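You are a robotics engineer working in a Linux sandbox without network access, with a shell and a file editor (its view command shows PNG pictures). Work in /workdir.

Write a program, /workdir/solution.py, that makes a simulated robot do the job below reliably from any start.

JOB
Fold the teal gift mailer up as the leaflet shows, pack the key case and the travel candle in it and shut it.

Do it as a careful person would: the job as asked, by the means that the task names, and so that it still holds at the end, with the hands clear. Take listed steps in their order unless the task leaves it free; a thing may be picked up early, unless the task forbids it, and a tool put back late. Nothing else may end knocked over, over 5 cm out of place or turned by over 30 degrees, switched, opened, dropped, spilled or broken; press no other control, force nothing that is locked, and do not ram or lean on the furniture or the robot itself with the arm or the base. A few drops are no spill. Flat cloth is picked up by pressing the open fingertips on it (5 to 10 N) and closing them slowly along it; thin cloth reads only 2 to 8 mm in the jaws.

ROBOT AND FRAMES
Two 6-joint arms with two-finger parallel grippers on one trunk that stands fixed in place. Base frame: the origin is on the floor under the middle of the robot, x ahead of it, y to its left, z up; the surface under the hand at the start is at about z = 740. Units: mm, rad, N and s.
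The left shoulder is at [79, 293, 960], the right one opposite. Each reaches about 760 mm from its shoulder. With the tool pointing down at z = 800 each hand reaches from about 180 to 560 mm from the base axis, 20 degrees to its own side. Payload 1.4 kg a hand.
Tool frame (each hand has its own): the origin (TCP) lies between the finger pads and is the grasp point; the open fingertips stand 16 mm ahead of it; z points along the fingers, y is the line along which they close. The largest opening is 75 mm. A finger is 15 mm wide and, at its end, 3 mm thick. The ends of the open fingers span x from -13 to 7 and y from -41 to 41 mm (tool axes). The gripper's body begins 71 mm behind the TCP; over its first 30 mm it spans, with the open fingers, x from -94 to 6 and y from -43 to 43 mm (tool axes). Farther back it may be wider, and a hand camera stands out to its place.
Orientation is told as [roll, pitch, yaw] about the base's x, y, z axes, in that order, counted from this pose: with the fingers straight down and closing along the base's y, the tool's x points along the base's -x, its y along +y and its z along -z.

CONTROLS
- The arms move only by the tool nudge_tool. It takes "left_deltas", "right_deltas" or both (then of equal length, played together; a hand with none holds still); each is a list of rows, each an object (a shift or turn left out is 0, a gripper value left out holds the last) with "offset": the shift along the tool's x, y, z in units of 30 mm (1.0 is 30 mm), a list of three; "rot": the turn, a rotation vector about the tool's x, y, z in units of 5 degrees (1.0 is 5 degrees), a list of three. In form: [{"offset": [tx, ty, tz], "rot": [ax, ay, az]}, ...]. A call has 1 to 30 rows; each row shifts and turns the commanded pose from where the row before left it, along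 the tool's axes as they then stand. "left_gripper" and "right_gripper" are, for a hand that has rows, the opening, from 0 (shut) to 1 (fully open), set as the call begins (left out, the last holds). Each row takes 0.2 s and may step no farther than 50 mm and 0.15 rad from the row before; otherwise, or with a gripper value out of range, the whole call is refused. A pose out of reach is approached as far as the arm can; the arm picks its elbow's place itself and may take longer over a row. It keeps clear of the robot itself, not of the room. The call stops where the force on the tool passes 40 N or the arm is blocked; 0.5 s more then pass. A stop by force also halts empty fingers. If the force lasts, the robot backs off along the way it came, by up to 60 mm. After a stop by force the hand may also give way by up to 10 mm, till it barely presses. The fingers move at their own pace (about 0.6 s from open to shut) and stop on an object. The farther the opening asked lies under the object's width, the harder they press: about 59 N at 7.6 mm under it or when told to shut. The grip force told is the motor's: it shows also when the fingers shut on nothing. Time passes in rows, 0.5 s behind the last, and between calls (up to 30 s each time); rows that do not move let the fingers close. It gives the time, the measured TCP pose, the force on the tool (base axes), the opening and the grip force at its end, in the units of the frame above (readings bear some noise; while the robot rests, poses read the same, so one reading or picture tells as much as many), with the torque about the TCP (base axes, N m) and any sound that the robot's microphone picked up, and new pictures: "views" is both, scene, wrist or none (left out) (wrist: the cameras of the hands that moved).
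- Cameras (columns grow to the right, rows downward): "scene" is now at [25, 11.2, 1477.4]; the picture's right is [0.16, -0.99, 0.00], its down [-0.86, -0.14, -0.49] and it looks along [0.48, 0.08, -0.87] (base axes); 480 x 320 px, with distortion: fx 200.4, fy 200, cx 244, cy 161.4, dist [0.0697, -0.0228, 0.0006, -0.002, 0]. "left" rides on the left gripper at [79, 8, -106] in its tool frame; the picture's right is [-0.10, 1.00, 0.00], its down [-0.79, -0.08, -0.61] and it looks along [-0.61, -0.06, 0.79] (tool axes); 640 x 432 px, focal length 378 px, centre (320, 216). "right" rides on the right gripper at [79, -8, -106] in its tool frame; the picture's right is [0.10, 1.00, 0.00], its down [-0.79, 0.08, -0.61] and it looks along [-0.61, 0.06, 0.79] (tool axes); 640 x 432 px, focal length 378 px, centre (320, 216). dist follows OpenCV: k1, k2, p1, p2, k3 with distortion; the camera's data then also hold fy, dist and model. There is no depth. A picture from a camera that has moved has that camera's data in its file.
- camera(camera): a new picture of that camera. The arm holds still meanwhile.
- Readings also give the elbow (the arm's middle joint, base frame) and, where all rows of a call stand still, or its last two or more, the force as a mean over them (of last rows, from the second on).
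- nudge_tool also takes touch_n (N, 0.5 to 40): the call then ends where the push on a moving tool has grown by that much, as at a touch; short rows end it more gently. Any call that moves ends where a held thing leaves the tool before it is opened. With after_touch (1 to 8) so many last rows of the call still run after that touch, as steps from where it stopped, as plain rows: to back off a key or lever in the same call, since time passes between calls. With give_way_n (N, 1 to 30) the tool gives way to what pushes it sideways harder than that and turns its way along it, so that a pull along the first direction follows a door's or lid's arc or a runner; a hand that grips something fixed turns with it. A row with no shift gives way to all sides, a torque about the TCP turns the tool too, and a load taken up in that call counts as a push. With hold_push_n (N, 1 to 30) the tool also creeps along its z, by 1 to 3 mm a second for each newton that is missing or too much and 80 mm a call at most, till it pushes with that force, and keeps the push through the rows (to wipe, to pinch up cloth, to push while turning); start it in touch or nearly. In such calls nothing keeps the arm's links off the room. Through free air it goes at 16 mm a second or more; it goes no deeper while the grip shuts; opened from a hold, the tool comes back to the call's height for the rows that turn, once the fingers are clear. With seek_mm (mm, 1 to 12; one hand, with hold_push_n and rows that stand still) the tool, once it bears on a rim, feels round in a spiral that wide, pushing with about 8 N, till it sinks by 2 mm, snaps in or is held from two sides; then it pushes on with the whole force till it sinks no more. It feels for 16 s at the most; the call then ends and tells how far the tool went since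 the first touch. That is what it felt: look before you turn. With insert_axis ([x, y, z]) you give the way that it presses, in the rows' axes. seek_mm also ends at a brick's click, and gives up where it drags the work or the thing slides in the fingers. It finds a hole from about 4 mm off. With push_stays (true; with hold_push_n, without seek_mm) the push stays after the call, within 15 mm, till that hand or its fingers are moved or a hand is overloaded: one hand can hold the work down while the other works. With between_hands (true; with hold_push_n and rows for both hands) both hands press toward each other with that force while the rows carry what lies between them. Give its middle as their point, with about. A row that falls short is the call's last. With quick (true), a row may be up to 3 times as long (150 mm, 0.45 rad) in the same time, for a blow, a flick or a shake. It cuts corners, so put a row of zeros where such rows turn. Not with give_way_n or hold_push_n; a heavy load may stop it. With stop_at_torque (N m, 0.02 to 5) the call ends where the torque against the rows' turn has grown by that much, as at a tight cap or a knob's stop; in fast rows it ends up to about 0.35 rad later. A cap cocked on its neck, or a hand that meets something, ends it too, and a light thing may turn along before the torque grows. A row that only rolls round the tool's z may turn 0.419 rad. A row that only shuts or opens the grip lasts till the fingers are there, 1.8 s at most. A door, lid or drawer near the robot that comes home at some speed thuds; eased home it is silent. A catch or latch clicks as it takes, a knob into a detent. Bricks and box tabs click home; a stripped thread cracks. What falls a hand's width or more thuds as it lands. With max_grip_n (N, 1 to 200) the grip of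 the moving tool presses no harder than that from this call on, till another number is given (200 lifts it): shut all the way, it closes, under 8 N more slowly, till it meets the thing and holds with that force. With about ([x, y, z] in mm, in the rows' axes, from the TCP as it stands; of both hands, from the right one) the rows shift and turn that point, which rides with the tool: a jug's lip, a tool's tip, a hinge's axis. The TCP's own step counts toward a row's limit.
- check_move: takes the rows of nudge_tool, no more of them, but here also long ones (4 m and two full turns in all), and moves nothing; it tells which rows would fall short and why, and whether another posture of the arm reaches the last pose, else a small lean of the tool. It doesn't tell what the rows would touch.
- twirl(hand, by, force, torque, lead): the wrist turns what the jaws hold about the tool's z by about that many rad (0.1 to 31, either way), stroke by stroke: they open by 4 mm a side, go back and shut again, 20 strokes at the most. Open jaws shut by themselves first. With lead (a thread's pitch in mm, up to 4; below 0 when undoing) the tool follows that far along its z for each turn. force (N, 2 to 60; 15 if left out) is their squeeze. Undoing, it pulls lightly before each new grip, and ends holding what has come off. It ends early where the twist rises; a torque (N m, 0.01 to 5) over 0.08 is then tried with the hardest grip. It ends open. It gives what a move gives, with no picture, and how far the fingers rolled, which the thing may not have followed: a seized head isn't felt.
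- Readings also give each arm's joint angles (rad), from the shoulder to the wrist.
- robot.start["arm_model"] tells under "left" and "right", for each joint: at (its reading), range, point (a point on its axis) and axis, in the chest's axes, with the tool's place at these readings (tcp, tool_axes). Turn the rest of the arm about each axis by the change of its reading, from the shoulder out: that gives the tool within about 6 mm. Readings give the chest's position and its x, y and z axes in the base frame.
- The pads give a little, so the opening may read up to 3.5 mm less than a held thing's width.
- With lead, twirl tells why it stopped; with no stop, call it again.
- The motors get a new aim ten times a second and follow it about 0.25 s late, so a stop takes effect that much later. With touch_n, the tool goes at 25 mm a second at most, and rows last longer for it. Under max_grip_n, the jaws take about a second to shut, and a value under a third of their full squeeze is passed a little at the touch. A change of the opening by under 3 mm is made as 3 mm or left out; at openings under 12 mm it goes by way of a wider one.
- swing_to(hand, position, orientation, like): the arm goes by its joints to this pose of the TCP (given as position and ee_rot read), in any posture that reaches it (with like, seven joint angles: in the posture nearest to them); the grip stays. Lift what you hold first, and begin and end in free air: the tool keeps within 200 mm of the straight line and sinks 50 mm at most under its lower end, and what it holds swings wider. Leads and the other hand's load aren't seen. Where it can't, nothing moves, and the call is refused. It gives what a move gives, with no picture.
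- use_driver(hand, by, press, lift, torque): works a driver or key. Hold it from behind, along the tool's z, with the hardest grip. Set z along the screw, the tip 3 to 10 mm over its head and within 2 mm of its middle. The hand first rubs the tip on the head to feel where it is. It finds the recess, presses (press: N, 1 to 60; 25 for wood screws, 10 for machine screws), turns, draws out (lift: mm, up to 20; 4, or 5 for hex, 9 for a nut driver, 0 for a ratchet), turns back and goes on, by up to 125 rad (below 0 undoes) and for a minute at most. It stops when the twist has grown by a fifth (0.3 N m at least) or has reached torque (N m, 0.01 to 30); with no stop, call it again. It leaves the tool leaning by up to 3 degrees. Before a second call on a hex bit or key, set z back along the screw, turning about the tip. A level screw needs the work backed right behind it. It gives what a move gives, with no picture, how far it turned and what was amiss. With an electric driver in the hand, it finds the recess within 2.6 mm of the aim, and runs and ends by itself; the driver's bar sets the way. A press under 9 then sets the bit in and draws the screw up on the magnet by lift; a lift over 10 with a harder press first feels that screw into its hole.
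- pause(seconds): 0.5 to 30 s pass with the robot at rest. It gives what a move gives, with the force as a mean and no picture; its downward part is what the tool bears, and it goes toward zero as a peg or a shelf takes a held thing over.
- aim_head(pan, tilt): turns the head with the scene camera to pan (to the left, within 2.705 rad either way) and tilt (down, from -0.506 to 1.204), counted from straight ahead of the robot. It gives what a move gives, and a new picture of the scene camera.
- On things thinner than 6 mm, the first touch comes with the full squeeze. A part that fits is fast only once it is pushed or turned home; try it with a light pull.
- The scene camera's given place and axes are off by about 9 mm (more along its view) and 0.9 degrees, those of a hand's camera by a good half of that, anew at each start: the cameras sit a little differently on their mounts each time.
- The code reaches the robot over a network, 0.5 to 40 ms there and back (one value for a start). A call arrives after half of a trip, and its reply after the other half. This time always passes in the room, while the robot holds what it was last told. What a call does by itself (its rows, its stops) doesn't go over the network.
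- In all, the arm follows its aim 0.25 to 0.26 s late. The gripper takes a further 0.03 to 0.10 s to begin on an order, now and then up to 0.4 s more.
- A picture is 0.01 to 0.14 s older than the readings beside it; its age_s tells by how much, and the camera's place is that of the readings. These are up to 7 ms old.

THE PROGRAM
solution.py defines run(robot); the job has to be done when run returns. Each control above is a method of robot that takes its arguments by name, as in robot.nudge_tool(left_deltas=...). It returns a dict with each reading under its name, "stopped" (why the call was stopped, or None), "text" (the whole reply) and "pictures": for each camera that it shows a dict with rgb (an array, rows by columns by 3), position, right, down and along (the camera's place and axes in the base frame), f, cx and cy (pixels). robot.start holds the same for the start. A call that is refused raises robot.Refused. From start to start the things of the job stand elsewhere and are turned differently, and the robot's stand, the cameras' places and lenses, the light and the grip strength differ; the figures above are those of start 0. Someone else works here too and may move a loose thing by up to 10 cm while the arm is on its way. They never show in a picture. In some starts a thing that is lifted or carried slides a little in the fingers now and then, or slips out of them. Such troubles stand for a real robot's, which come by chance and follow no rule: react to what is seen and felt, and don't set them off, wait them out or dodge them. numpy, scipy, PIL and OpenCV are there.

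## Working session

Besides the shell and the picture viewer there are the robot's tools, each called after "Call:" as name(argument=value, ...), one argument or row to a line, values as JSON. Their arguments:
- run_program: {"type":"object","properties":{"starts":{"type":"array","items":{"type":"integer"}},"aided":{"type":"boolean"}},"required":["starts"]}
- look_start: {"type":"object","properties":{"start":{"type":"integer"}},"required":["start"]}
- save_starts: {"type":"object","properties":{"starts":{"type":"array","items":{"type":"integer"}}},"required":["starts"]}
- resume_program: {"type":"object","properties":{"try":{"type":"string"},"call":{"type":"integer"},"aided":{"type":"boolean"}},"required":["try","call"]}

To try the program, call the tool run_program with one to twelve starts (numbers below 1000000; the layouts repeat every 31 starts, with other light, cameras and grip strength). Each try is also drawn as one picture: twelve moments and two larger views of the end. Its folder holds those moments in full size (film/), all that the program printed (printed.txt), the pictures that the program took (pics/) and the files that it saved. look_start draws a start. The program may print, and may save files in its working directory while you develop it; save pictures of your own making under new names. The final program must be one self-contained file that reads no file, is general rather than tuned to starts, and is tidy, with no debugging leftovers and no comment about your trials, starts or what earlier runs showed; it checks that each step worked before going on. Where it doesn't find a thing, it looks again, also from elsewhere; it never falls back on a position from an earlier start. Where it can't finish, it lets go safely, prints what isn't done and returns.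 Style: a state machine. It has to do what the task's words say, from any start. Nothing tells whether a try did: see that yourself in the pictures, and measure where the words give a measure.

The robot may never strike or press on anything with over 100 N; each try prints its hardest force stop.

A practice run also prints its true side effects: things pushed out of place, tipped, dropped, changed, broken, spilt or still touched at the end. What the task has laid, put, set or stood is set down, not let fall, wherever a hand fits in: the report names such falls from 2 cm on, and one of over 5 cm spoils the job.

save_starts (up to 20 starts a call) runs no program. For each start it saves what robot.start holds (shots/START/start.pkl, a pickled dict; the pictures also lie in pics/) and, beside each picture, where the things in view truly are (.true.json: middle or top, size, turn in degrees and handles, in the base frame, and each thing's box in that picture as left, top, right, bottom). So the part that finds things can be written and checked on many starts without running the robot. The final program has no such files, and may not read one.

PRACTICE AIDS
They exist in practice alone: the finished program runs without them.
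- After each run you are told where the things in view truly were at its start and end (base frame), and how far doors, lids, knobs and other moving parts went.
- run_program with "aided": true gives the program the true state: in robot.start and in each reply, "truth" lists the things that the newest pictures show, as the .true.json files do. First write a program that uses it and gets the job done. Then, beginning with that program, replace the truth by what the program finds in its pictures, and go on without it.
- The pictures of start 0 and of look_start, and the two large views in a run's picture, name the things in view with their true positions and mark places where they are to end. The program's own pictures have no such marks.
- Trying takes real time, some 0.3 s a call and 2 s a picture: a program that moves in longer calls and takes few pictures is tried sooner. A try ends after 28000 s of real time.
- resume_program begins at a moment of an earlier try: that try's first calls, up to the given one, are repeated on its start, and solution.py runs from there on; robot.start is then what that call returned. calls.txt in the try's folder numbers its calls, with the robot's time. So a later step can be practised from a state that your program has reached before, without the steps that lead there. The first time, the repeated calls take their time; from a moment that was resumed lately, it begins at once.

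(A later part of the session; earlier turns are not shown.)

View /workdir/v/sheet0.png

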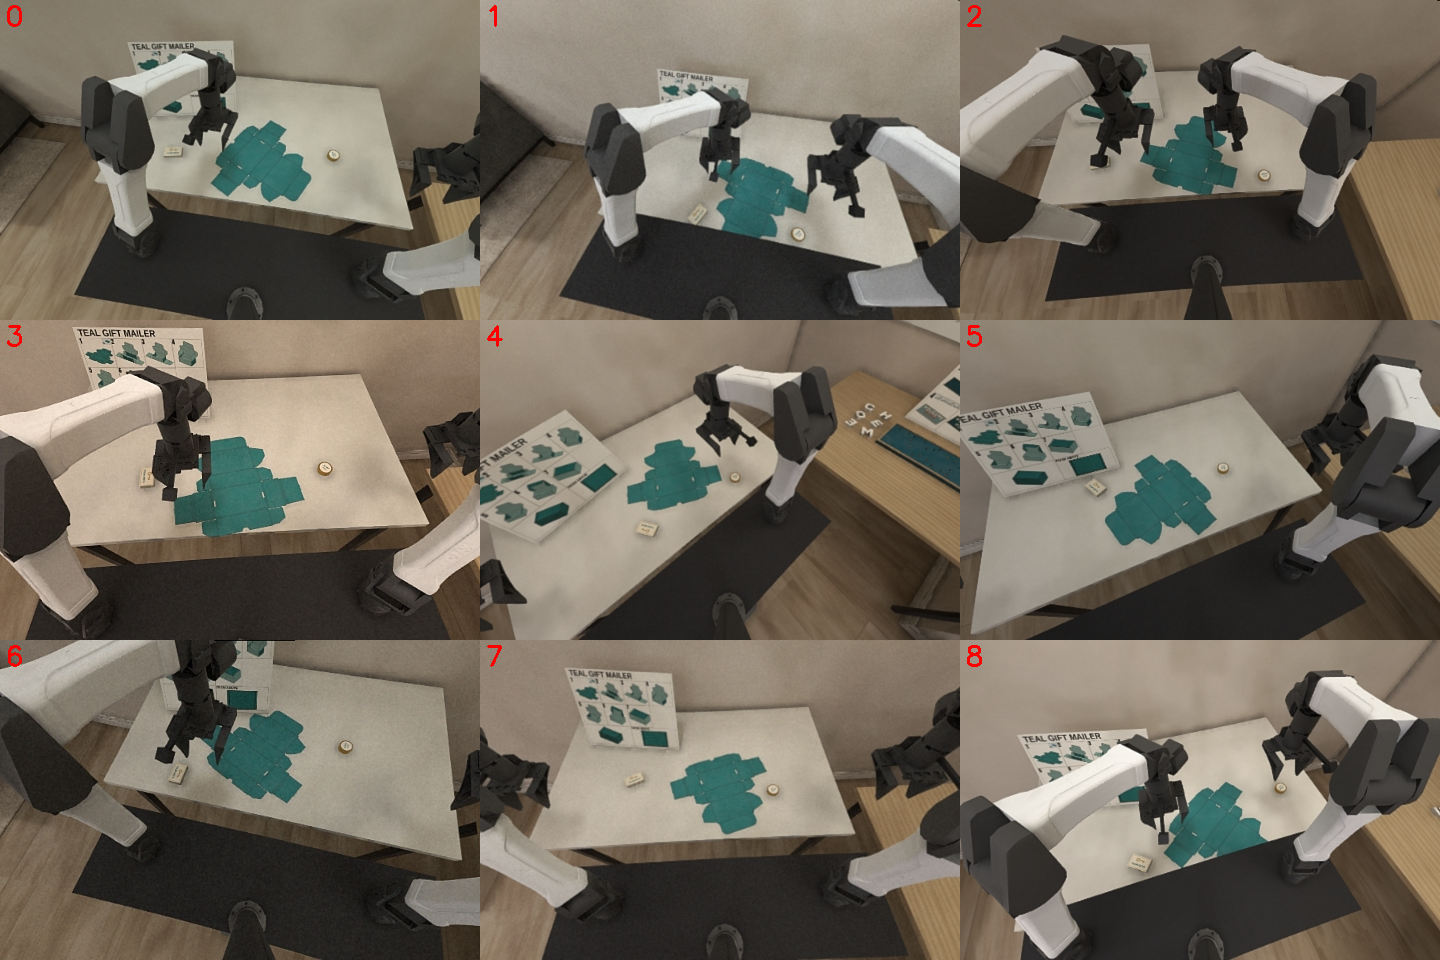

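View /workdir/v/sheet1.png

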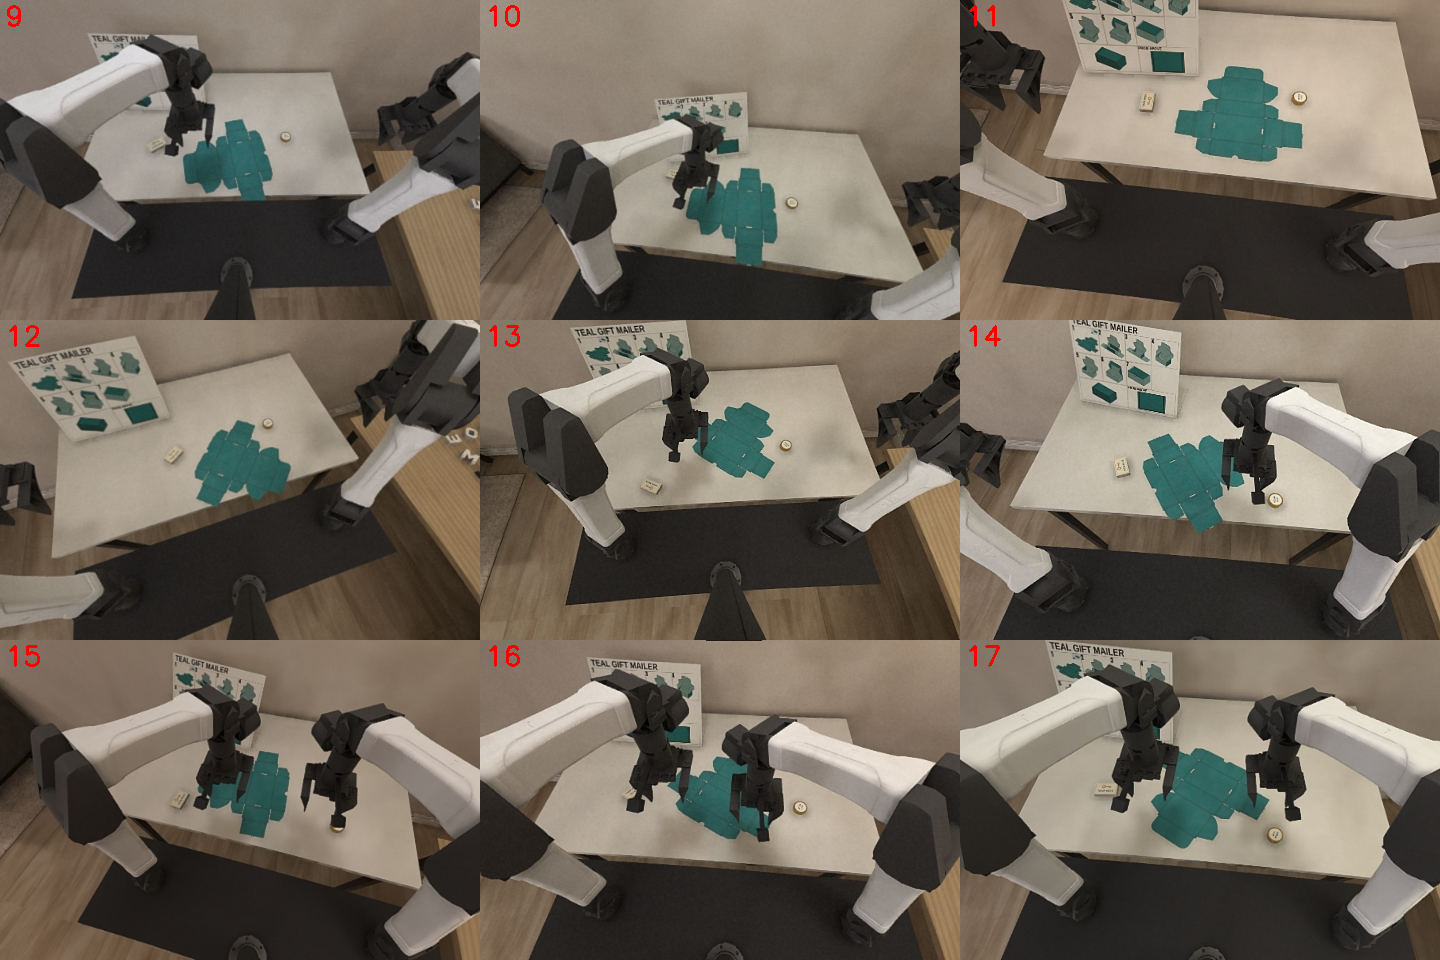

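```bash
cd /workdir; cat > /tmp/q.py <<'E'
import pickle,json,numpy as np,cv2
np.set_printoptions(precision=1,suppress=True)
def ray(p,u,v):
    K=np.array([[p['f'],0,p['cx']],[0,p.get('fy',p['f']),p['cy']],[0,0,1]])
    x=cv2.undistortPoints(np.array([[[u,v]]],float),K,np.array(p.get('dist',np.zeros(5)),float))[0,0]
    return p['right']*x[0]+p['down']*x[1]+p['along']
d=pickle.load(open('shots/7/start.pkl','rb'));p=d['pictures']['scene']
for u,v in [(112,108),(199,109),(50,208),(375,193),(330,67),(85,28),(193,33)]:
    r=ray(p,u,v);print(u,v,p['position']+r*(740-p['position'][2])/r[2],r)
print(d['text'])
cv2.imwrite('v/a.png',cv2.resize(p['rgb'][:,:,::-1],None,fx=3,fy=3,interpolation=cv2.INTER_CUBIC))
for s in range(40):
    d=pickle.load(open(f'shots/{s}/start.pkl','rb'));p=d['pictures']['scene']
    print(s,d['left_position'],d['right_position'],d['chest position'],d['head pan, tilt'],p['position'],p['f'],d['pictures']['left']['f'],d['pictures']['right']['f'],d['pictures']['left'].get('dist'),p['rgb'].shape,d['pictures']['left']['rgb'].shape)
E
python3 /tmp/q.py; python3 -c "import scipy,cv2,numpy,sys;print(scipy.__version__,cv2.__version__,numpy.__version__,sys.version)"; pip list 2>/dev/null
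```

```text
112 108 [738.2 587.1 740. ] [ 0.7  0.6 -0.8]
199 109 [719.5 181.2 740. ] [ 0.7  0.2 -0.8]
50 208 [265.1 677.2 740. ] [ 0.3  0.9 -1. ]
375 193 [ 262. -511.  740.] [ 0.3 -0.7 -1. ]
330 67 [ 986.1 -520.9  740. ] [ 0.9 -0.5 -0.7]
85 28 [1392.1  899.5  740. ] [ 1.1  0.7 -0.6]
193 33 [1336.3  247.9  740. ] [ 1.   0.2 -0.6]
time: 0.0
left_position: [315.9, 541.4, 954.1]
left_ee_rot: [0.019, 0.0, 0.004]
left_contact_force: [-0.5, 0.3, 0.1]
left_ft_torque: [0.04, 0.02, 0.01]
left_width: 75.1
left_grasp_force: 0.2
left_joint angles: [-0.67, 0.429, 0.0, 1.405, 1.295, 1.587, -0.667]
left_elbow: [161.9, 381.2, 1199.9]
right_position: [270.8, -452.2, 1012.0]
right_ee_rot: [-0.016, 0.002, -0.003]
right_contact_force: [0.8, -0.2, -0.2]
right_ft_torque: [-0.01, 0.0, 0.01]
right_width: 75.1
right_grasp_force: 0.1
right_joint angles: [-0.531, 0.094, 0.0, 1.6, 1.442, 1.585, -0.527]
right_elbow: [98.9, -323.2, 1222.9]
chest position: [-0.2, -0.1, 960.1]
chest axes: [[1.0, 0.0, 0.0], [0.0, 1.0, 0.0], [0.0, 0.0, 1.0]]
head pan, tilt: [-0.047, 1.077]
0 [362.8, 162.9, 952.6] [277.3, -441.1, 977.0] [0.1, -0.1, 960.1] [0.157, 1.063] [  25.    11.2 1477.4] 200.4 378.5 378.5 None (320, 480, 3) (432, 640, 3)
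1 [324.6, 78.3, 952.8] [306.3, -248.1, 952.3] [0.1, 0.1, 959.8] [0.188, 0.986] [  30.2   14.5 1483.1] 179.1 378.5 378.5 None (320, 480, 3) (432, 640, 3)
2 [279.2, 186.2, 1014.3] [325.8, -78.7, 952.4] [-0.1, -0.0, 960.0] [-0.072, 1.145] [  19.1   -4.6 1471.7] 178.9 378.5 378.5 None (320, 480, 3) (432, 640, 3)
3 [317.6, 108.1, 953.0] [320.3, -536.9, 952.9] [-0.1, -0.1, 959.9] [-0.059, 1.04] [  27.4   -4.3 1479. ] 242.7 378.5 378.5 None (320, 480, 3) (432, 640, 3)
4 [297.0, 398.4, 949.8] [338.3, -315.7, 955.6] [0.1, 0.0, 960.0] [-0.696, 1.084] [   7.9  -45.  1475.9] 177.7 378.5 378.5 None (320, 480, 3) (432, 640, 3)
5 [287.1, 430.3, 990.4] [230.6, -488.7, 1011.1] [0.0, 0.2, 960.1] [-0.393, 0.995] [  25.1  -29.5 1482.4] 213.4 378.5 378.5 None (320, 480, 3) (432, 640, 3)
6 [278.4, 184.1, 1017.7] [292.2, -422.5, 991.3] [-0.0, 0.1, 960.0] [0.237, 1.185] [  14.1   14.5 1469.2] 221.4 378.5 378.5 None (320, 480, 3) (432, 640, 3)
7 [315.9, 541.4, 954.1] [270.8, -452.2, 1012.0] [-0.2, -0.1, 960.1] [-0.047, 1.077] [  24.7   -3.4 1476.4] 199.6 378.5 378.5 None (320, 480, 3) (432, 640, 3)
8 [274.3, 16.7, 954.2] [314.9, -379.8, 989.7] [0.2, -0.0, 959.8] [-0.281, 1.042] [  24.5  -20.5 1478.9] 191.7 378.5 378.5 None (320, 480, 3) (432, 640, 3)
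9 [308.8, 124.1, 996.9] [331.1, -517.1, 953.0] [0.1, 0.1, 960.1] [-0.024, 1.124] [  20.9   -1.7 1473.1] 179.5 378.5 378.5 None (320, 480, 3) (432, 640, 3)
10 [310.9, 121.6, 953.3] [315.1, -535.3, 953.1] [0.1, -0.1, 960.0] [0.11, 0.89] [  37.6    9.2 1490.9] 189.3 378.5 378.5 None (320, 480, 3) (432, 640, 3)
11 [275.6, 446.6, 1002.5] [250.3, -479.5, 1012.2] [0.1, -0.1, 959.8] [0.115, 1.201] [  14.1    7.  1468.3] 239.1 378.5 378.5 None (320, 480, 3) (432, 640, 3)
12 [287.7, 428.4, 999.9] [288.7, -563.5, 954.1] [0.0, 0.0, 960.1] [-0.323, 1.176] [  13.4  -19.8 1469.6] 187.0 378.5 378.5 None (320, 480, 3) (432, 640, 3)
13 [323.7, 91.9, 952.8] [311.9, -543.3, 953.5] [0.2, -0.1, 960.1] [-0.058, 1.201] [  14.4   -3.5 1468.2] 187.5 378.5 378.5 None (320, 480, 3) (432, 640, 3)
14 [279.8, 571.5, 954.6] [323.3, -84.0, 952.9] [-0.2, -0.0, 960.0] [0.082, 1.049] [  26.6    6.  1478.3] 240.8 378.5 378.5 None (320, 480, 3) (432, 640, 3)
15 [291.8, 160.5, 998.6] [318.4, -103.4, 984.4] [0.1, -0.0, 960.1] [0.248, 1.052] [  24.4   17.8 1478.1] 208.6 378.5 378.5 None (320, 480, 3) (432, 640, 3)
16 [289.6, 168.8, 1006.3] [269.7, -46.6, 952.3] [-0.1, 0.0, 959.9] [0.079, 1.059] [  25.9    5.7 1477.6] 218.2 378.5 378.5 None (320, 480, 3) (432, 640, 3)
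17 [290.9, 167.1, 990.6] [313.3, -119.9, 952.6] [0.0, -0.1, 960.1] [0.091, 1.07] [  24.9    6.5 1476.9] 242.7 378.5 378.5 None (320, 480, 3) (432, 640, 3)
18 [334.5, 262.7, 1008.6] [270.9, -46.4, 1001.2] [-0.0, 0.1, 960.0] [0.241, 1.143] [  17.5   15.6 1471.9] 194.9 378.5 378.5 None (320, 480, 3) (432, 640, 3)
19 [311.4, 119.7, 994.1] [281.6, -179.7, 1004.3] [0.0, -0.3, 959.9] [0.056, 1.105] [  22.4    3.9 1474.4] 223.1 378.5 378.5 None (320, 480, 3) (432, 640, 3)
20 [297.8, 410.6, 990.7] [266.5, -582.3, 952.4] [0.1, -0.0, 960.1] [-0.096, 1.154] [  18.2   -6.2 1471.2] 240.4 378.5 378.5 None (320, 480, 3) (432, 640, 3)
21 [311.0, 365.5, 951.9] [330.1, -311.4, 993.7] [-0.1, -0.1, 960.1] [-0.202, 1.08] [  23.   -14.2 1476.1] 178.7 378.5 378.5 None (320, 480, 3) (432, 640, 3)
22 [292.3, 414.2, 991.6] [271.4, -577.9, 952.7] [0.1, -0.0, 960.0] [0.045, 0.806] [  43.     4.1 1498.1] 181.5 378.5 378.5 None (320, 480, 3) (432, 640, 3)
23 [323.5, 92.8, 953.2] [254.5, -471.6, 975.4] [0.1, -0.1, 960.0] [-0.017, 0.998] [  30.7   -1.3 1482.2] 214.9 378.5 378.5 None (320, 480, 3) (432, 640, 3)
24 [337.3, 204.3, 983.3] [354.5, -481.5, 952.0] [0.0, 0.0, 960.0] [0.225, 1.11] [  20.4   15.2 1474. ] 218.2 378.5 378.5 None (320, 480, 3) (432, 640, 3)
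25 [277.7, 574.8, 952.8] [291.7, -422.0, 949.6] [0.1, 0.1, 960.0] [0.407, 1.051] [  20.9   28.9 1478.2] 182.7 378.5 378.5 None (320, 480, 3) (432, 640, 3)
26 [311.3, 117.1, 974.1] [346.3, -188.7, 952.5] [-0.0, 0.0, 959.9] [0.023, 1.038] [  27.7    1.7 1479.1] 236.9 378.5 378.5 None (320, 480, 3) (432, 640, 3)
27 [234.3, 493.8, 990.2] [285.5, -429.7, 951.1] [0.0, -0.1, 960.0] [-0.084, 1.042] [  27.2   -6.2 1478.9] 208.5 378.5 378.5 None (320, 480, 3) (432, 640, 3)
28 [304.0, 130.1, 953.9] [255.9, -470.8, 971.9] [0.1, -0.0, 959.9] [0.037, 1.026] [  28.5    2.7 1480. ] 192.7 378.5 378.5 None (320, 480, 3) (432, 640, 3)
29 [350.9, 178.9, 952.4] [357.6, -163.4, 952.5] [-0.0, 0.0, 960.0] [0.042, 1.11] [  23.5    2.9 1471.3] 244.1 378.5 378.5 None (320, 480, 3) (432, 640, 3)
30 [263.5, 587.2, 952.0] [268.0, -46.0, 952.6] [-0.0, 0.2, 960.0] [0.178, 1.124] [  19.9   11.8 1473.1] 200.1 378.5 378.5 None (320, 480, 3) (432, 640, 3)
31 [289.7, 165.8, 1002.3] [279.8, -442.5, 982.3] [0.0, 0.1, 960.1] [0.201, 0.969] [  31.3   15.8 1484.5] 188.0 378.5 378.5 None (320, 480, 3) (432, 640, 3)
32 [264.7, 61.8, 990.8] [331.2, -213.8, 952.4] [0.1, 0.1, 960.0] [0.195, 1.019] [  27.7   14.6 1480.5] 208.0 378.5 378.5 None (320, 480, 3) (432, 640, 3)
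33 [340.1, 204.8, 952.7] [272.0, -34.2, 983.5] [0.1, -0.1, 960.1] [0.258, 1.162] [  15.7   16.3 1470.7] 215.0 378.5 378.5 None (320, 480, 3) (432, 640, 3)
34 [308.0, 128.5, 953.0] [258.3, -472.3, 1023.7] [-0.0, -0.1, 960.0] [0.115, 1.108] [  21.8    7.9 1474.2] 201.4 378.5 378.5 None (320, 480, 3) (432, 640, 3)
35 [273.5, 32.9, 953.9] [322.9, -223.3, 953.7] [-0.0, 0.1, 959.9] [-0.34, 1.096] [  19.2  -23.1 1475. ] 240.2 378.5 378.5 None (320, 480, 3) (432, 640, 3)
36 [357.9, 478.1, 952.6] [288.6, -566.4, 952.5] [-0.0, -0.0, 960.0] [-0.356, 0.869] [  34.1  -29.7 1492.6] 233.3 378.5 378.5 None (320, 480, 3) (432, 640, 3)
37 [352.9, 233.7, 950.8] [290.1, -422.9, 997.2] [0.1, -0.0, 959.9] [0.367, 0.857] [  34.5   30.9 1493.7] 213.4 378.5 378.5 None (320, 480, 3) (432, 640, 3)
38 [255.0, 476.2, 1016.0] [272.1, -455.0, 976.9] [-0.0, 0.1, 960.0] [0.091, 1.03] [  28.1    6.8 1479.8] 197.5 378.5 378.5 None (320, 480, 3) (432, 640, 3)
39 [272.8, -14.7, 955.1] [333.8, -294.5, 952.6] [-0.1, 0.1, 959.9] [-0.307, 1.098] [  19.9  -20.8 1474.9] 224.2 378.5 378.5 None (320, 480, 3) (432, 640, 3)
1.16.1 4.12.0 2.3.5 3.13.15 (main, Aug  5 2026, 12:25:43) [GCC 15.3.0]
```

View /workdir/v/a.png

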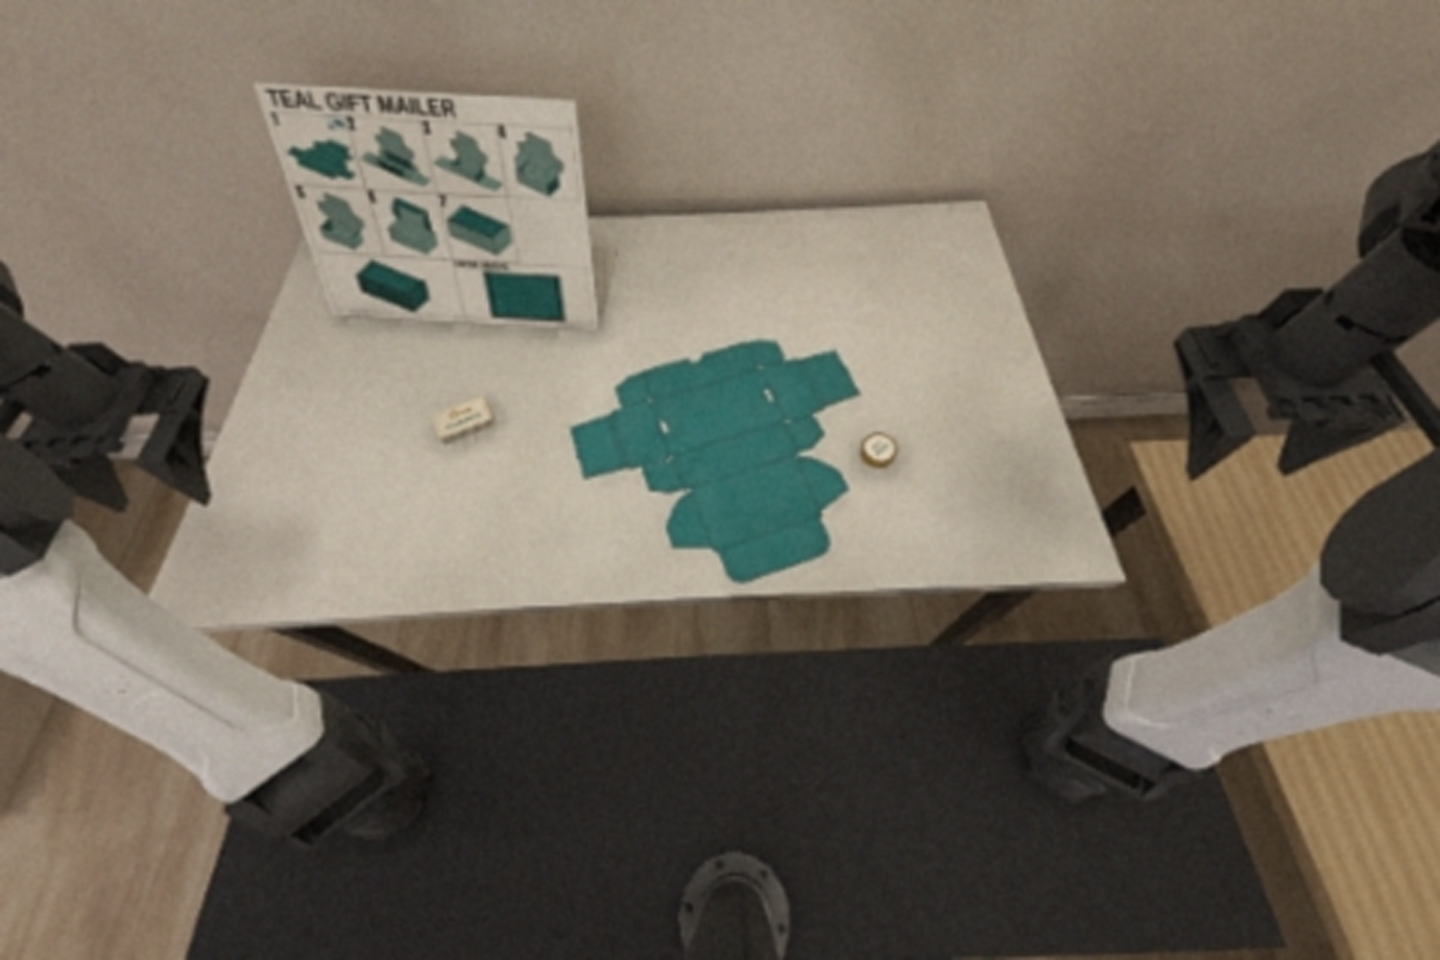

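```bash
cd /workdir; mkdir -p dev; cat > dev/base0.py <<'E'
import numpy as np, cv2, pickle
from scipy.spatial.transform import Rotation as Rot
np.set_printoptions(precision=1,suppress=True,linewidth=160)
R0=np.diag([-1.,1.,-1.])
def rpy2R(r): return Rot.from_euler('xyz',r).as_matrix()@R0
def R2rpy(R): return Rot.from_matrix(R@R0).as_euler('xyz')
def Rx(a): return Rot.from_rotvec([np.radians(a),0,0]).as_matrix()
def Ry(a): return Rot.from_rotvec([0,np.radians(a),0]).as_matrix()
def Rz(a): return Rot.from_rotvec([0,0,np.radians(a)]).as_matrix()
class Bot:
    def __init__(s,robot):
        s.r=robot; s.last=robot.start; s.log=[]
    def pose(s,h): return np.array(s.last[h+'_position'],float),rpy2R(s.last[h+'_ee_rot'])
    def keep(s,r):
        s.last=r
        s.log.append({k:v for k,v in r.items() if k!='pictures'})
        return r
    def rows(s,p0,R0_,p1,R1,step=40,rstep=0.14,n=None):
        rv=Rot.from_matrix(R0_.T@R1).as_rotvec()
        if n is None: n=max(1,int(np.ceil(np.linalg.norm(p1-p0)/step)),int(np.ceil(np.linalg.norm(rv)/rstep)))
        out=[];R=R0_
        for i in range(n):
            out.append({'offset':list(R.T@(p1-p0)/n/30),'rot':list(np.degrees(rv)/n/5)})
            R=R@Rot.from_rotvec(rv/n).as_matrix()
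        return out
    def go(s,h,p,R=None,step=40,g=None,**kw):
        p0,Ra=s.pose(h)
        if R is None:R=Ra
        rows=s.rows(p0,Ra,np.array(p,float),R,step)
        if g is not None: kw[h+'_gripper']=g
        for i in range(0,len(rows),30):
            r=s.keep(s.r.nudge_tool(**{h+'_deltas':rows[i:i+30]},**kw))
        p1,Rb=s.pose(h)
        print(h,'go',np.array(p),'err',p1-p,'rot',np.degrees(Rot.from_matrix(Rb@R.T).as_rotvec()),'F',r[h+'_contact_force'],r['stopped'])
        return r
    def pic(s,c):
        r=s.r.camera(camera=c); s.keep(r); return r['pictures'][c]
    def save(s): pickle.dump(s.log,open('log.pkl','wb'))
E
cat dev/base0.py > solution.py; cat >> solution.py <<'E'
def run(robot):
    b=Bot(robot)
    print(robot.start.get('truth'))
    # leaflet
    R=Ry(-50)@R0
    b.go('left',[520,420,980],R,g=1)
    b.pic('left')
    b.go('left',[620,470,960],R); b.pic('left')
    b.go('left',[620,300,960],R); b.pic('left')
    b.go('left',[620,300,880],R); b.pic('left')
    b.go('left',[620,470,880],R); b.pic('left')
    print(b.last['text'])
    b.go('left',[400,300,950],R0)
    R=Ry(35)@R0
    b.go('right',[420,-50,930],R); b.pic('right')
    b.go('right',[500,-80,840],R); b.pic('right')
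    b.go('right',[480,70,840],R); b.pic('right')
    b.go('right',[380,-70,840],R); b.pic('right')
    b.pic('scene')
    print(b.last['text'])
    print(b.last.get('truth'))
    b.save()
E
```

```text
(no output)
```

Call:
run_program(
  starts=[7],
  aided=true,
)

```text
start 7: the program crashed; ended at 2 s after 2 calls; force stops 0; side effects: none; picture: runs/004_start7/film.png
truly, at the start (base frame, mm): teal gift mailer middle [544.0, -1.0, 741.0], turned 107.0 degrees; key case middle [541.0, 363.0, 748.0], turned -64.0 degrees; teal gift mailer inside top [540.0, -2.0, 743.0], turned 107.0 degrees; travel candle middle [458.0, -224.0, 749.0], turned 131.0 degrees; teal gift mailer left lid wing middle [419.0, -142.0, 741.0], turned to 0.0 degrees (shut 90.0, open 0.0); teal gift mailer right inner wall middle [490.0, 174.0, 741.0], turned to -0.0 degrees (shut 90.0, open 0.0)
truly, at the end (base frame, mm): teal gift mailer middle [544.0, -1.0, 741.0], turned 107.0 degrees; key case middle [541.0, 363.0, 748.0], turned -64.0 degrees; teal gift mailer inside top [540.0, -2.0, 743.0], turned 107.0 degrees; travel candle middle [458.0, -224.0, 749.0], turned 131.0 degrees; mailer leaflet middle [827.0, 380.0, 873.0], turned -97.0 degrees; teal gift mailer right inner wall middle [490.0, 174.0, 741.0], turned to -0.0 degrees (shut 90.0, open 0.0); teal gift mailer right wall top middle [499.0, 143.0, 741.0], turned to -0.0 degrees (shut 90.0, open 0.0); teal gift mailer right front ear middle [588.0, 125.0, 741.0], turned to -0.0 degrees (shut 90.0, open 0.0); teal gift mailer right outer wall middle [509.0, 112.0, 741.0], turned to -0.0 degrees (shut 90.0, open 0.0); teal gift mailer right back ear middle [436.0, 78.0, 741.0], turned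 to 0.0 degrees (shut 90.0, open 0.0); teal gift mailer left lid wing middle [419.0, -142.0, 741.0], turned to 0.0 degrees (shut 90.0, open 0.0)
truly, parts that move: teal gift mailer left lid wing turns from 90 (shut) to 0 (open) degrees: 0 at the start, 0 to 0 on the way, 0 at the end; teal gift mailer right inner wall turns from 90 (shut) to 0 (open) degrees: -0 at the start, -0 to -0 on the way, -0 at the end; teal gift mailer right wall top turns from 90 (shut) to 0 (open) degrees: -0 at the start, -0 to -0 on the way, -0 at the end; teal gift mailer right front ear turns from 90 (shut) to 0 (open) degrees: -0 at the start, -0 to -0 on the way, -0 at the end; teal gift mailer right outer wall turns from 90 (shut) to 0 (open) degrees: -0 at the start, -0 to -0 on the way, -0 at the end; teal gift mailer right back ear turns from 90 (shut) to 0 (open) degrees: 0 at the start, 0 to 0 on the way, 0 at the end
[{'name': 'teal gift mailer', 'centre': [544.0, -1.0, 741.0], 'size': [176.0, 103.0, 3.0], 'yaw': 107.0, 'tilt': 0, 'foot_top_z': [740.0, 743.0]}, {'name': 'key case', 'centre': [541.0, 363.0, 748.0], 'size': [75.0, 45.0, 17.0], 'yaw': -64.0, 'tilt': 0, 'foot_top_z': [740.0, 757.0]}, {'name': 'teal gift mailer inside', 'top': [540.0, -2.0, 743.0], 'size': [132.0, 76.0], 'yaw': 107.0}, {'name': 'travel candle', 'centre': [458.0, -224.0, 749.0], 'size': [49.0, 49.0, 18.0], 'yaw': 131.0, 'tilt': 0, 'foot_top_z': [740.0, 758.0]}, {'name': 'teal gift mailer left lid wing', 'centre': [419.0, -142.0, 741.0], 'handles': [[416.0, -165.0, 741.0]], 'moves': 'turns', 'axis': [-0.96, -0.29, 0.0], 'pivot': [415.0, -121.0, 741.0], 'now': 0.0, 'shut_open': [90.0, 0.0]}, {'name': 'teal gift mailer right inner wall', 'centre': [490.0, 174.0, 741.0], 'handles': [[484.0, 194.0, 741.0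]], 'moves': 'turns', 'axis': [0.96, 0.29, 0.0], 'pivot': [499.0, 146.0, 741.0], 'now': -0.0, 'shut_open': [90.0, 0.0]}]
left go [520 420 980] err [ 0.3  2.9 -5.5] rot [ 0.3  1.  -0.1] F [4.1, 1.3, 1.7] None
Traceback (most recent call last):
  File "solution.py", line 46, in run
    b.go('left',[620,470,960],R); b.pic('left')
    ~~~~^^^^^^^^^^^^^^^^^^^^^^^^
  File "solution.py", line 27, in go
    p0,Ra=s.pose(h)
          ~~~~~~^^^
  File "solution.py", line 13, in pose
    def pose(s,h): return np.array(s.last[h+'_position'],float),rpy2R(s.last[h+'_ee_rot'])
                                   ~~~~~~^^^^^^^^^^^^^^^
KeyError: 'left_position'
```

```bash
cd /workdir; sed -i 's/        s.last=r$/        s.last={**s.last,**r}/' dev/base0.py solution.py; sed -i "/print(robot.start.get('truth'))/d; /print(b.last.get('truth'))/d" solution.py; grep -n "s.last=" solution.py
```

```text
12:        s.r=robot; s.last=robot.start; s.log=[]
15:        s.last={**s.last,**r}
```

Call:
run_program(
  starts=[7],
  aided=true,
)

```text
start 7: the program ran to its end; ended at 14 s after 20 calls; force stops 0; side effects: none; picture: runs/005_start7/film.png
truly, at the start (base frame, mm): teal gift mailer middle [544.0, -1.0, 741.0], turned 107.0 degrees; key case middle [541.0, 363.0, 748.0], turned -64.0 degrees; teal gift mailer inside top [540.0, -2.0, 743.0], turned 107.0 degrees; travel candle middle [458.0, -224.0, 749.0], turned 131.0 degrees; teal gift mailer left lid wing middle [419.0, -142.0, 741.0], turned to 0.0 degrees (shut 90.0, open 0.0); teal gift mailer right inner wall middle [490.0, 174.0, 741.0], turned to -0.0 degrees (shut 90.0, open 0.0)
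truly, at the end (base frame, mm): teal gift mailer middle [544.0, -1.0, 741.0], turned 107.0 degrees; key case middle [541.0, 363.0, 748.0], turned -64.0 degrees; teal gift mailer inside top [540.0, -2.0, 743.0], turned 107.0 degrees; travel candle middle [458.0, -224.0, 749.0], turned 131.0 degrees; teal gift mailer left lid wing middle [419.0, -142.0, 741.0], turned to 0.0 degrees (shut 90.0, open 0.0); teal gift mailer tuck flap middle [318.0, -70.0, 741.0], turned to -0.0 degrees (shut 90.0, open 0.0); teal gift mailer left back ear middle [499.0, -127.0, 741.0], turned to 0.0 degrees (shut 90.0, open 0.0); teal gift mailer lid middle [391.0, -48.0, 741.0], turned to -0.0 degrees (shut 90.0, open 0.0); teal gift mailer right inner wall middle [490.0, 174.0, 741.0], turned to -0.0 degrees (shut 90.0, open 0.0); teal gift mailer right wall top middle [499.0, 143.0, 741.0], turned to -0.0 degrees (shut 90.0, open 0.0); teal gift mailer back wall middle [466.0, -25.0, 741.0], turned to -0.0 degrees (shut 90.0, open 0.0); teal gift mailer right outer wall middle [509.0, 112.0, 741.0], turned to -0.0 degrees (shut 90.0, open 0.0); teal gift mailer right back ear middle [436.0, 78.0, 741.0], turned to 0.0 degrees (shut 90.0, open 0.0); teal gift mailer left wall top middle [588.0, -145.0, 741.0], turned to -0.0 degrees (shut 90.0, open 0.0); teal gift mailer left inner wall middle [598.0, -176.0, 741.0], turned to -0.0 degrees (shut 90.0, open 0.0); teal gift mailer left outer wall middle [579.0, -114.0, 741.0], turned to -0.0 degrees (shut 90.0, open 0.0)
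truly, parts that move: teal gift mailer left lid wing turns from 90 (shut) to 0 (open) degrees: 0 at the start, 0 to 0 on the way, 0 at the end; teal gift mailer right inner wall turns from 90 (shut) to 0 (open) degrees: -0 at the start, -0 to -0 on the way, -0 at the end; teal gift mailer right wall top turns from 90 (shut) to 0 (open) degrees: -0 at the start, -0 to -0 on the way, -0 at the end; teal gift mailer right front ear turns from 90 (shut) to 0 (open) degrees: -0 at the start, -0 to -0 on the way, -0 at the end; teal gift mailer right outer wall turns from 90 (shut) to 0 (open) degrees: -0 at the start, -0 to -0 on the way, -0 at the end; teal gift mailer right back ear turns from 90 (shut) to 0 (open) degrees: 0 at the start, 0 to 0 on the way, 0 at the end; teal gift mailer front wall turns from 90 (shut) to 0 (open) degrees: 0 at the start, 0 to 0 on the way, 0 at the end; teal gift mailer back wall turns from 90 (shut) to 0 (open) degrees: -0 at the start, -0 to -0 on the way, -0 at the end
left go [520 420 980] err [-0.1  2.1 -7. ] rot [0.2 1.  0.1] F [0.3, 0.3, -0.2] None
left go [620 470 960] err [ 0.8 -3.  12.8] rot [ 0.3 -1.7  0.2] F [-8.4, -2.5, -1.9] None
left go [620 300 960] err [ -0.9   1.4 -12.4] rot [-0.6  1.6 -0.8] F [6.5, 0.3, 1.2] None
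left go [620 300 880] err [ 3.3  0.8 20.9] rot [ 0.3 -2.   0.2] F [-0.1, 1.0, 2.4] None
left go [620 470 880] err [-5.6 -2.6 -9. ] rot [0.1 0.5 1. ] F [-7.0, -3.3, -0.2] None
taken
left go [400 300 950] err [-1.3  3.1 -6.2] rot [-0.5  1.6 -0.9] F [4.2, 1.0, -0.7] None
right go [420 -50 930] err [ -97.4 -257.2   50.7] rot [ -0.8 -23.2   0.5] F [-3.4, -1.2, -2.4] None
right go [500 -80 840] err [-160.1 -203.6  123. ] rot [ -0.9 -20.4   0.2] F [-4.1, -0.7, -0.9] None
right go [480  70 840] err [-130.2 -326.9  112.9] rot [ -0.5 -19.6   0.3] F [-6.0, -0.6, -2.7] None
right go [380 -70 840] err [ -24.7 -145.8   86.6] rot [ -0.1 -15.3   0.2] F [-3.8, -1.2, -2.0] None
taken
```

```bash
cd /workdir; ls runs/005_start7 runs/005_start7/pics runs/005_start7/film; cat runs/005_start7/calls.txt | cut -c1-200; python3 -c "
import pickle
L=pickle.load(open('runs/005_start7/log.pkl','rb'))
print(L[0]['text']);print([l['text'] for l in L if 'right_position' in l][-3])
print(L[0].keys())
"
```

```text
runs/005_start7:
calls.txt
film
film.png
log.pkl
pics
printed.txt
solution.py

runs/005_start7/film:
00_0s.png
01_0s.png
02_6s.png
03_6s.png
04_6s.png
05_11s.png
06_11s.png
07_14s.png
08_14s.png
09_14s.png
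10_14s.png
11_14s.png

runs/005_start7/pics:
000_left.json
000_left.png
000_right.json
000_right.png
000_scene.json
000_scene.png
002_left.json
002_left.png
004_left.json
004_left.png
006_left.json
006_left.png
009_left.json
009_left.png
011_left.json
011_left.png
015_right.json
015_right.png
017_right.json
017_right.png
019_right.json
019_right.png
021_right.json
021_right.png
022_scene.json
022_scene.png
1 2.0 s nudge_tool
2 2.0 s camera
3 3.2 s nudge_tool
4 3.2 s camera
5 4.8 s nudge_tool
6 4.8 s camera
7 5.7 s nudge_tool
8 5.8 s camera
9 7.3 s nudge_tool
10 7.4 s camera
11 9.5 s nudge_tool
12 11.1 s nudge_tool
13 11.1 s camera
14 12.1 s nudge_tool
15 12.1 s camera
16 12.9 s nudge_tool
17 12.9 s camera
18 13.8 s nudge_tool
19 13.9 s camera
20 13.9 s camera
time: 2.0
left_position: [519.9, 422.1, 973.0]
left_ee_rot: [0.005, -0.855, -0.002]
left_contact_force: [0.3, 0.3, -0.2]
left_ft_torque: [0.07, -0.01, -0.07]
left_width: 75.1
left_grasp_force: 0.1
left_joint angles: [-0.323, 0.236, 0.0, 1.78, 0.297, 1.332, -0.216]
left_elbow: [137.1, 326.0, 1216.9]
right_position: [270.9, -452.2, 1012.0]
right_ee_rot: [-0.016, 0.002, -0.003]
right_contact_force: [-0.1, -0.2, -0.1]
right_ft_torque: [0.0, -0.01, 0.0]
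right_width: 75.1
right_grasp_force: 0.1
right_joint angles: [-0.531, 0.094, 0.0, 1.6, 1.442, 1.585, -0.527]
right_elbow: [98.9, -323.2, 1222.9]
left joints allow a turn about the tool's z of: [1.745, -2.269]
chest position: [-0.2, -0.1, 960.1]
chest axes: [[1.0, 0.0, 0.0], [0.0, 1.0, 0.0], [0.0, 0.0, 1.0]]
head pan, tilt: [-0.047, 1.077]
time: 12.1
left_position: [398.7, 302.8, 943.9]
left_ee_rot: [-0.011, 0.028, -0.018]
left_contact_force: [1.3, 0.8, -1.1]
left_ft_torque: [-0.05, -0.01, -0.01]
left_width: 75.1
left_grasp_force: 0.1
left_joint angles: [-0.009, 0.463, 0.0, 1.403, 1.306, 1.562, -0.026]
left_elbow: [198.0, 301.0, 1196.1]
right_position: [339.9, -283.6, 963.0]
right_ee_rot: [-0.016, 0.255, -0.004]
right_contact_force: [-4.1, -0.7, -0.9]
right_ft_torque: [-0.02, -0.05, 0.02]
right_width: 75.1
right_grasp_force: 0.0
right_joint angles: [0.051, 0.436, 0.0, 1.433, 1.527, 1.573, 0.052]
right_elbow: [191.0, -293.1, 1199.1]
right hand out of reach, approached as far as the arm can: row 2 (row 2: joint 4 at its end (1 is at the shoulder); short by 36.0 mm and 0.052 rad)
right joints allow a turn about the tool's z of: [2.094, -2.094]
chest position: [-0.2, -0.1, 960.1]
chest axes: [[1.0, 0.0, 0.0], [0.0, 1.0, 0.0], [0.0, 0.0, 1.0]]
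head pan, tilt: [-0.047, 1.077]
dict_keys(['stopped', 'text', 'time', 'left_position', 'left_ee_rot', 'left_contact_force', 'left_ft_torque', 'left_width', 'left_grasp_force', 'left_joint angles', 'left_elbow', 'right_position', 'right_ee_rot', 'right_contact_force', 'right_ft_torque', 'right_width', 'right_grasp_force', 'right_joint angles', 'right_elbow', "left joints allow a turn about the tool's z of", 'chest position', 'chest axes', 'head pan, tilt', 'truth'])
```

```bash
cd /workdir; python3 -c "
import cv2,numpy as np
ims=[cv2.imread(f'runs/005_start7/pics/{n}_left.png') for n in ['004','006','009','011']]
cv2.imwrite('v/a.png',np.vstack([np.hstack(ims[:2]),np.hstack(ims[2:])]))"
```

```text
(no output)
```

View /workdir/v/a.png

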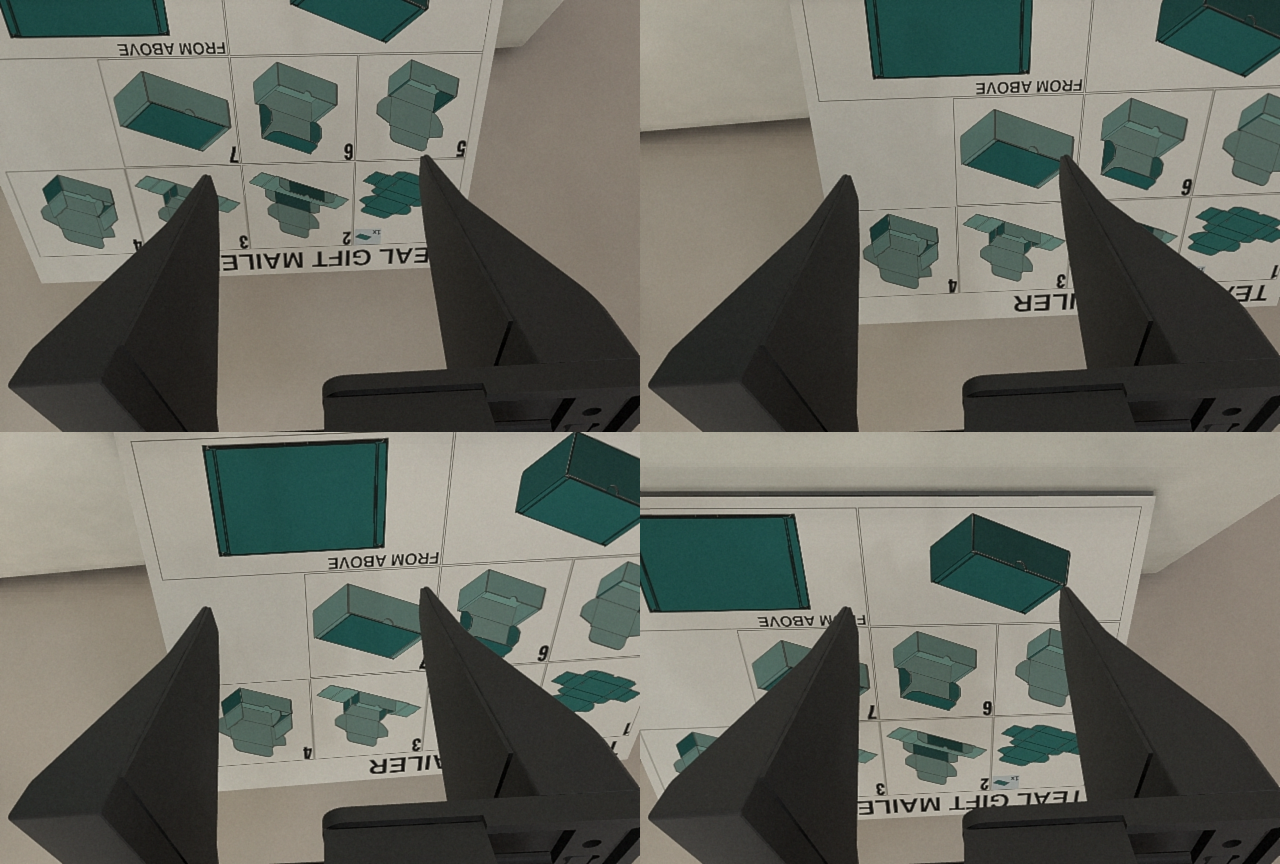

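```bash
cd /workdir; python3 -c "
import cv2,numpy as np
def c(n,x0,y0,x1,y1):
    im=cv2.imread(f'runs/005_start7/pics/{n}_left.png')[y0:y1,x0:x1][::-1,::-1]
    return cv2.resize(np.clip(im*1.35,0,255).astype('uint8'),(480,400),interpolation=cv2.INTER_LANCZOS4)
a=[c('004',240,160,360,260),c('006',320,200,440,300),c('006',205,200,325,300),c('004',360,55,480,155),c('006',450,92,570,192),c('009',305,140,425,240)]
cv2.imwrite('v/a.png',np.vstack([np.hstack(a[:3]),np.hstack(a[3:])]))"
```

```text
(no output)
```

View /workdir/v/a.png

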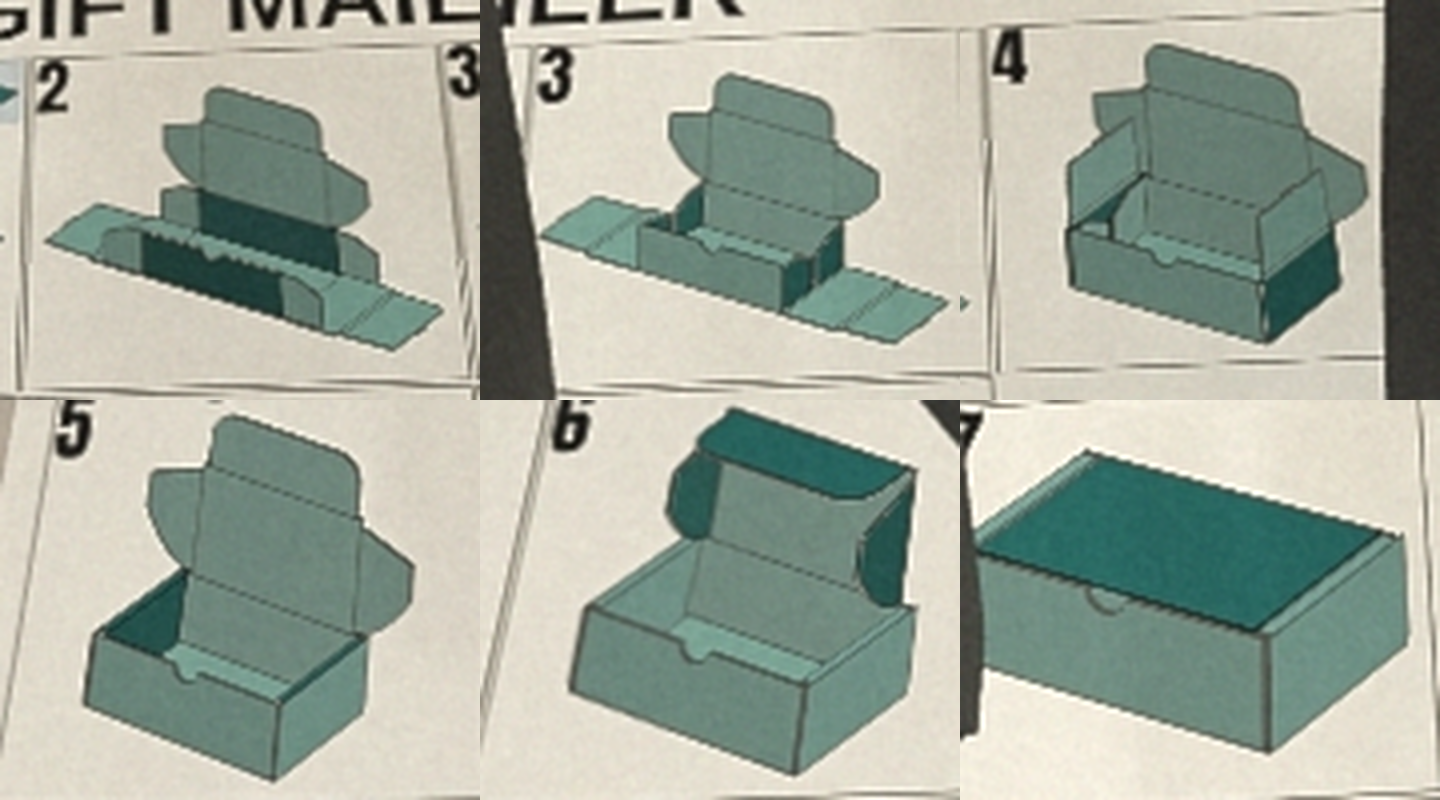

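```bash
cd /workdir; python3 -c "
import cv2,glob
for f in ['runs/005_start7/film.png','runs/005_start7/film/11_14s.png']: print(cv2.imread(f).shape)"
```

```text
(1000, 1280, 3)
(400, 640, 3)
```

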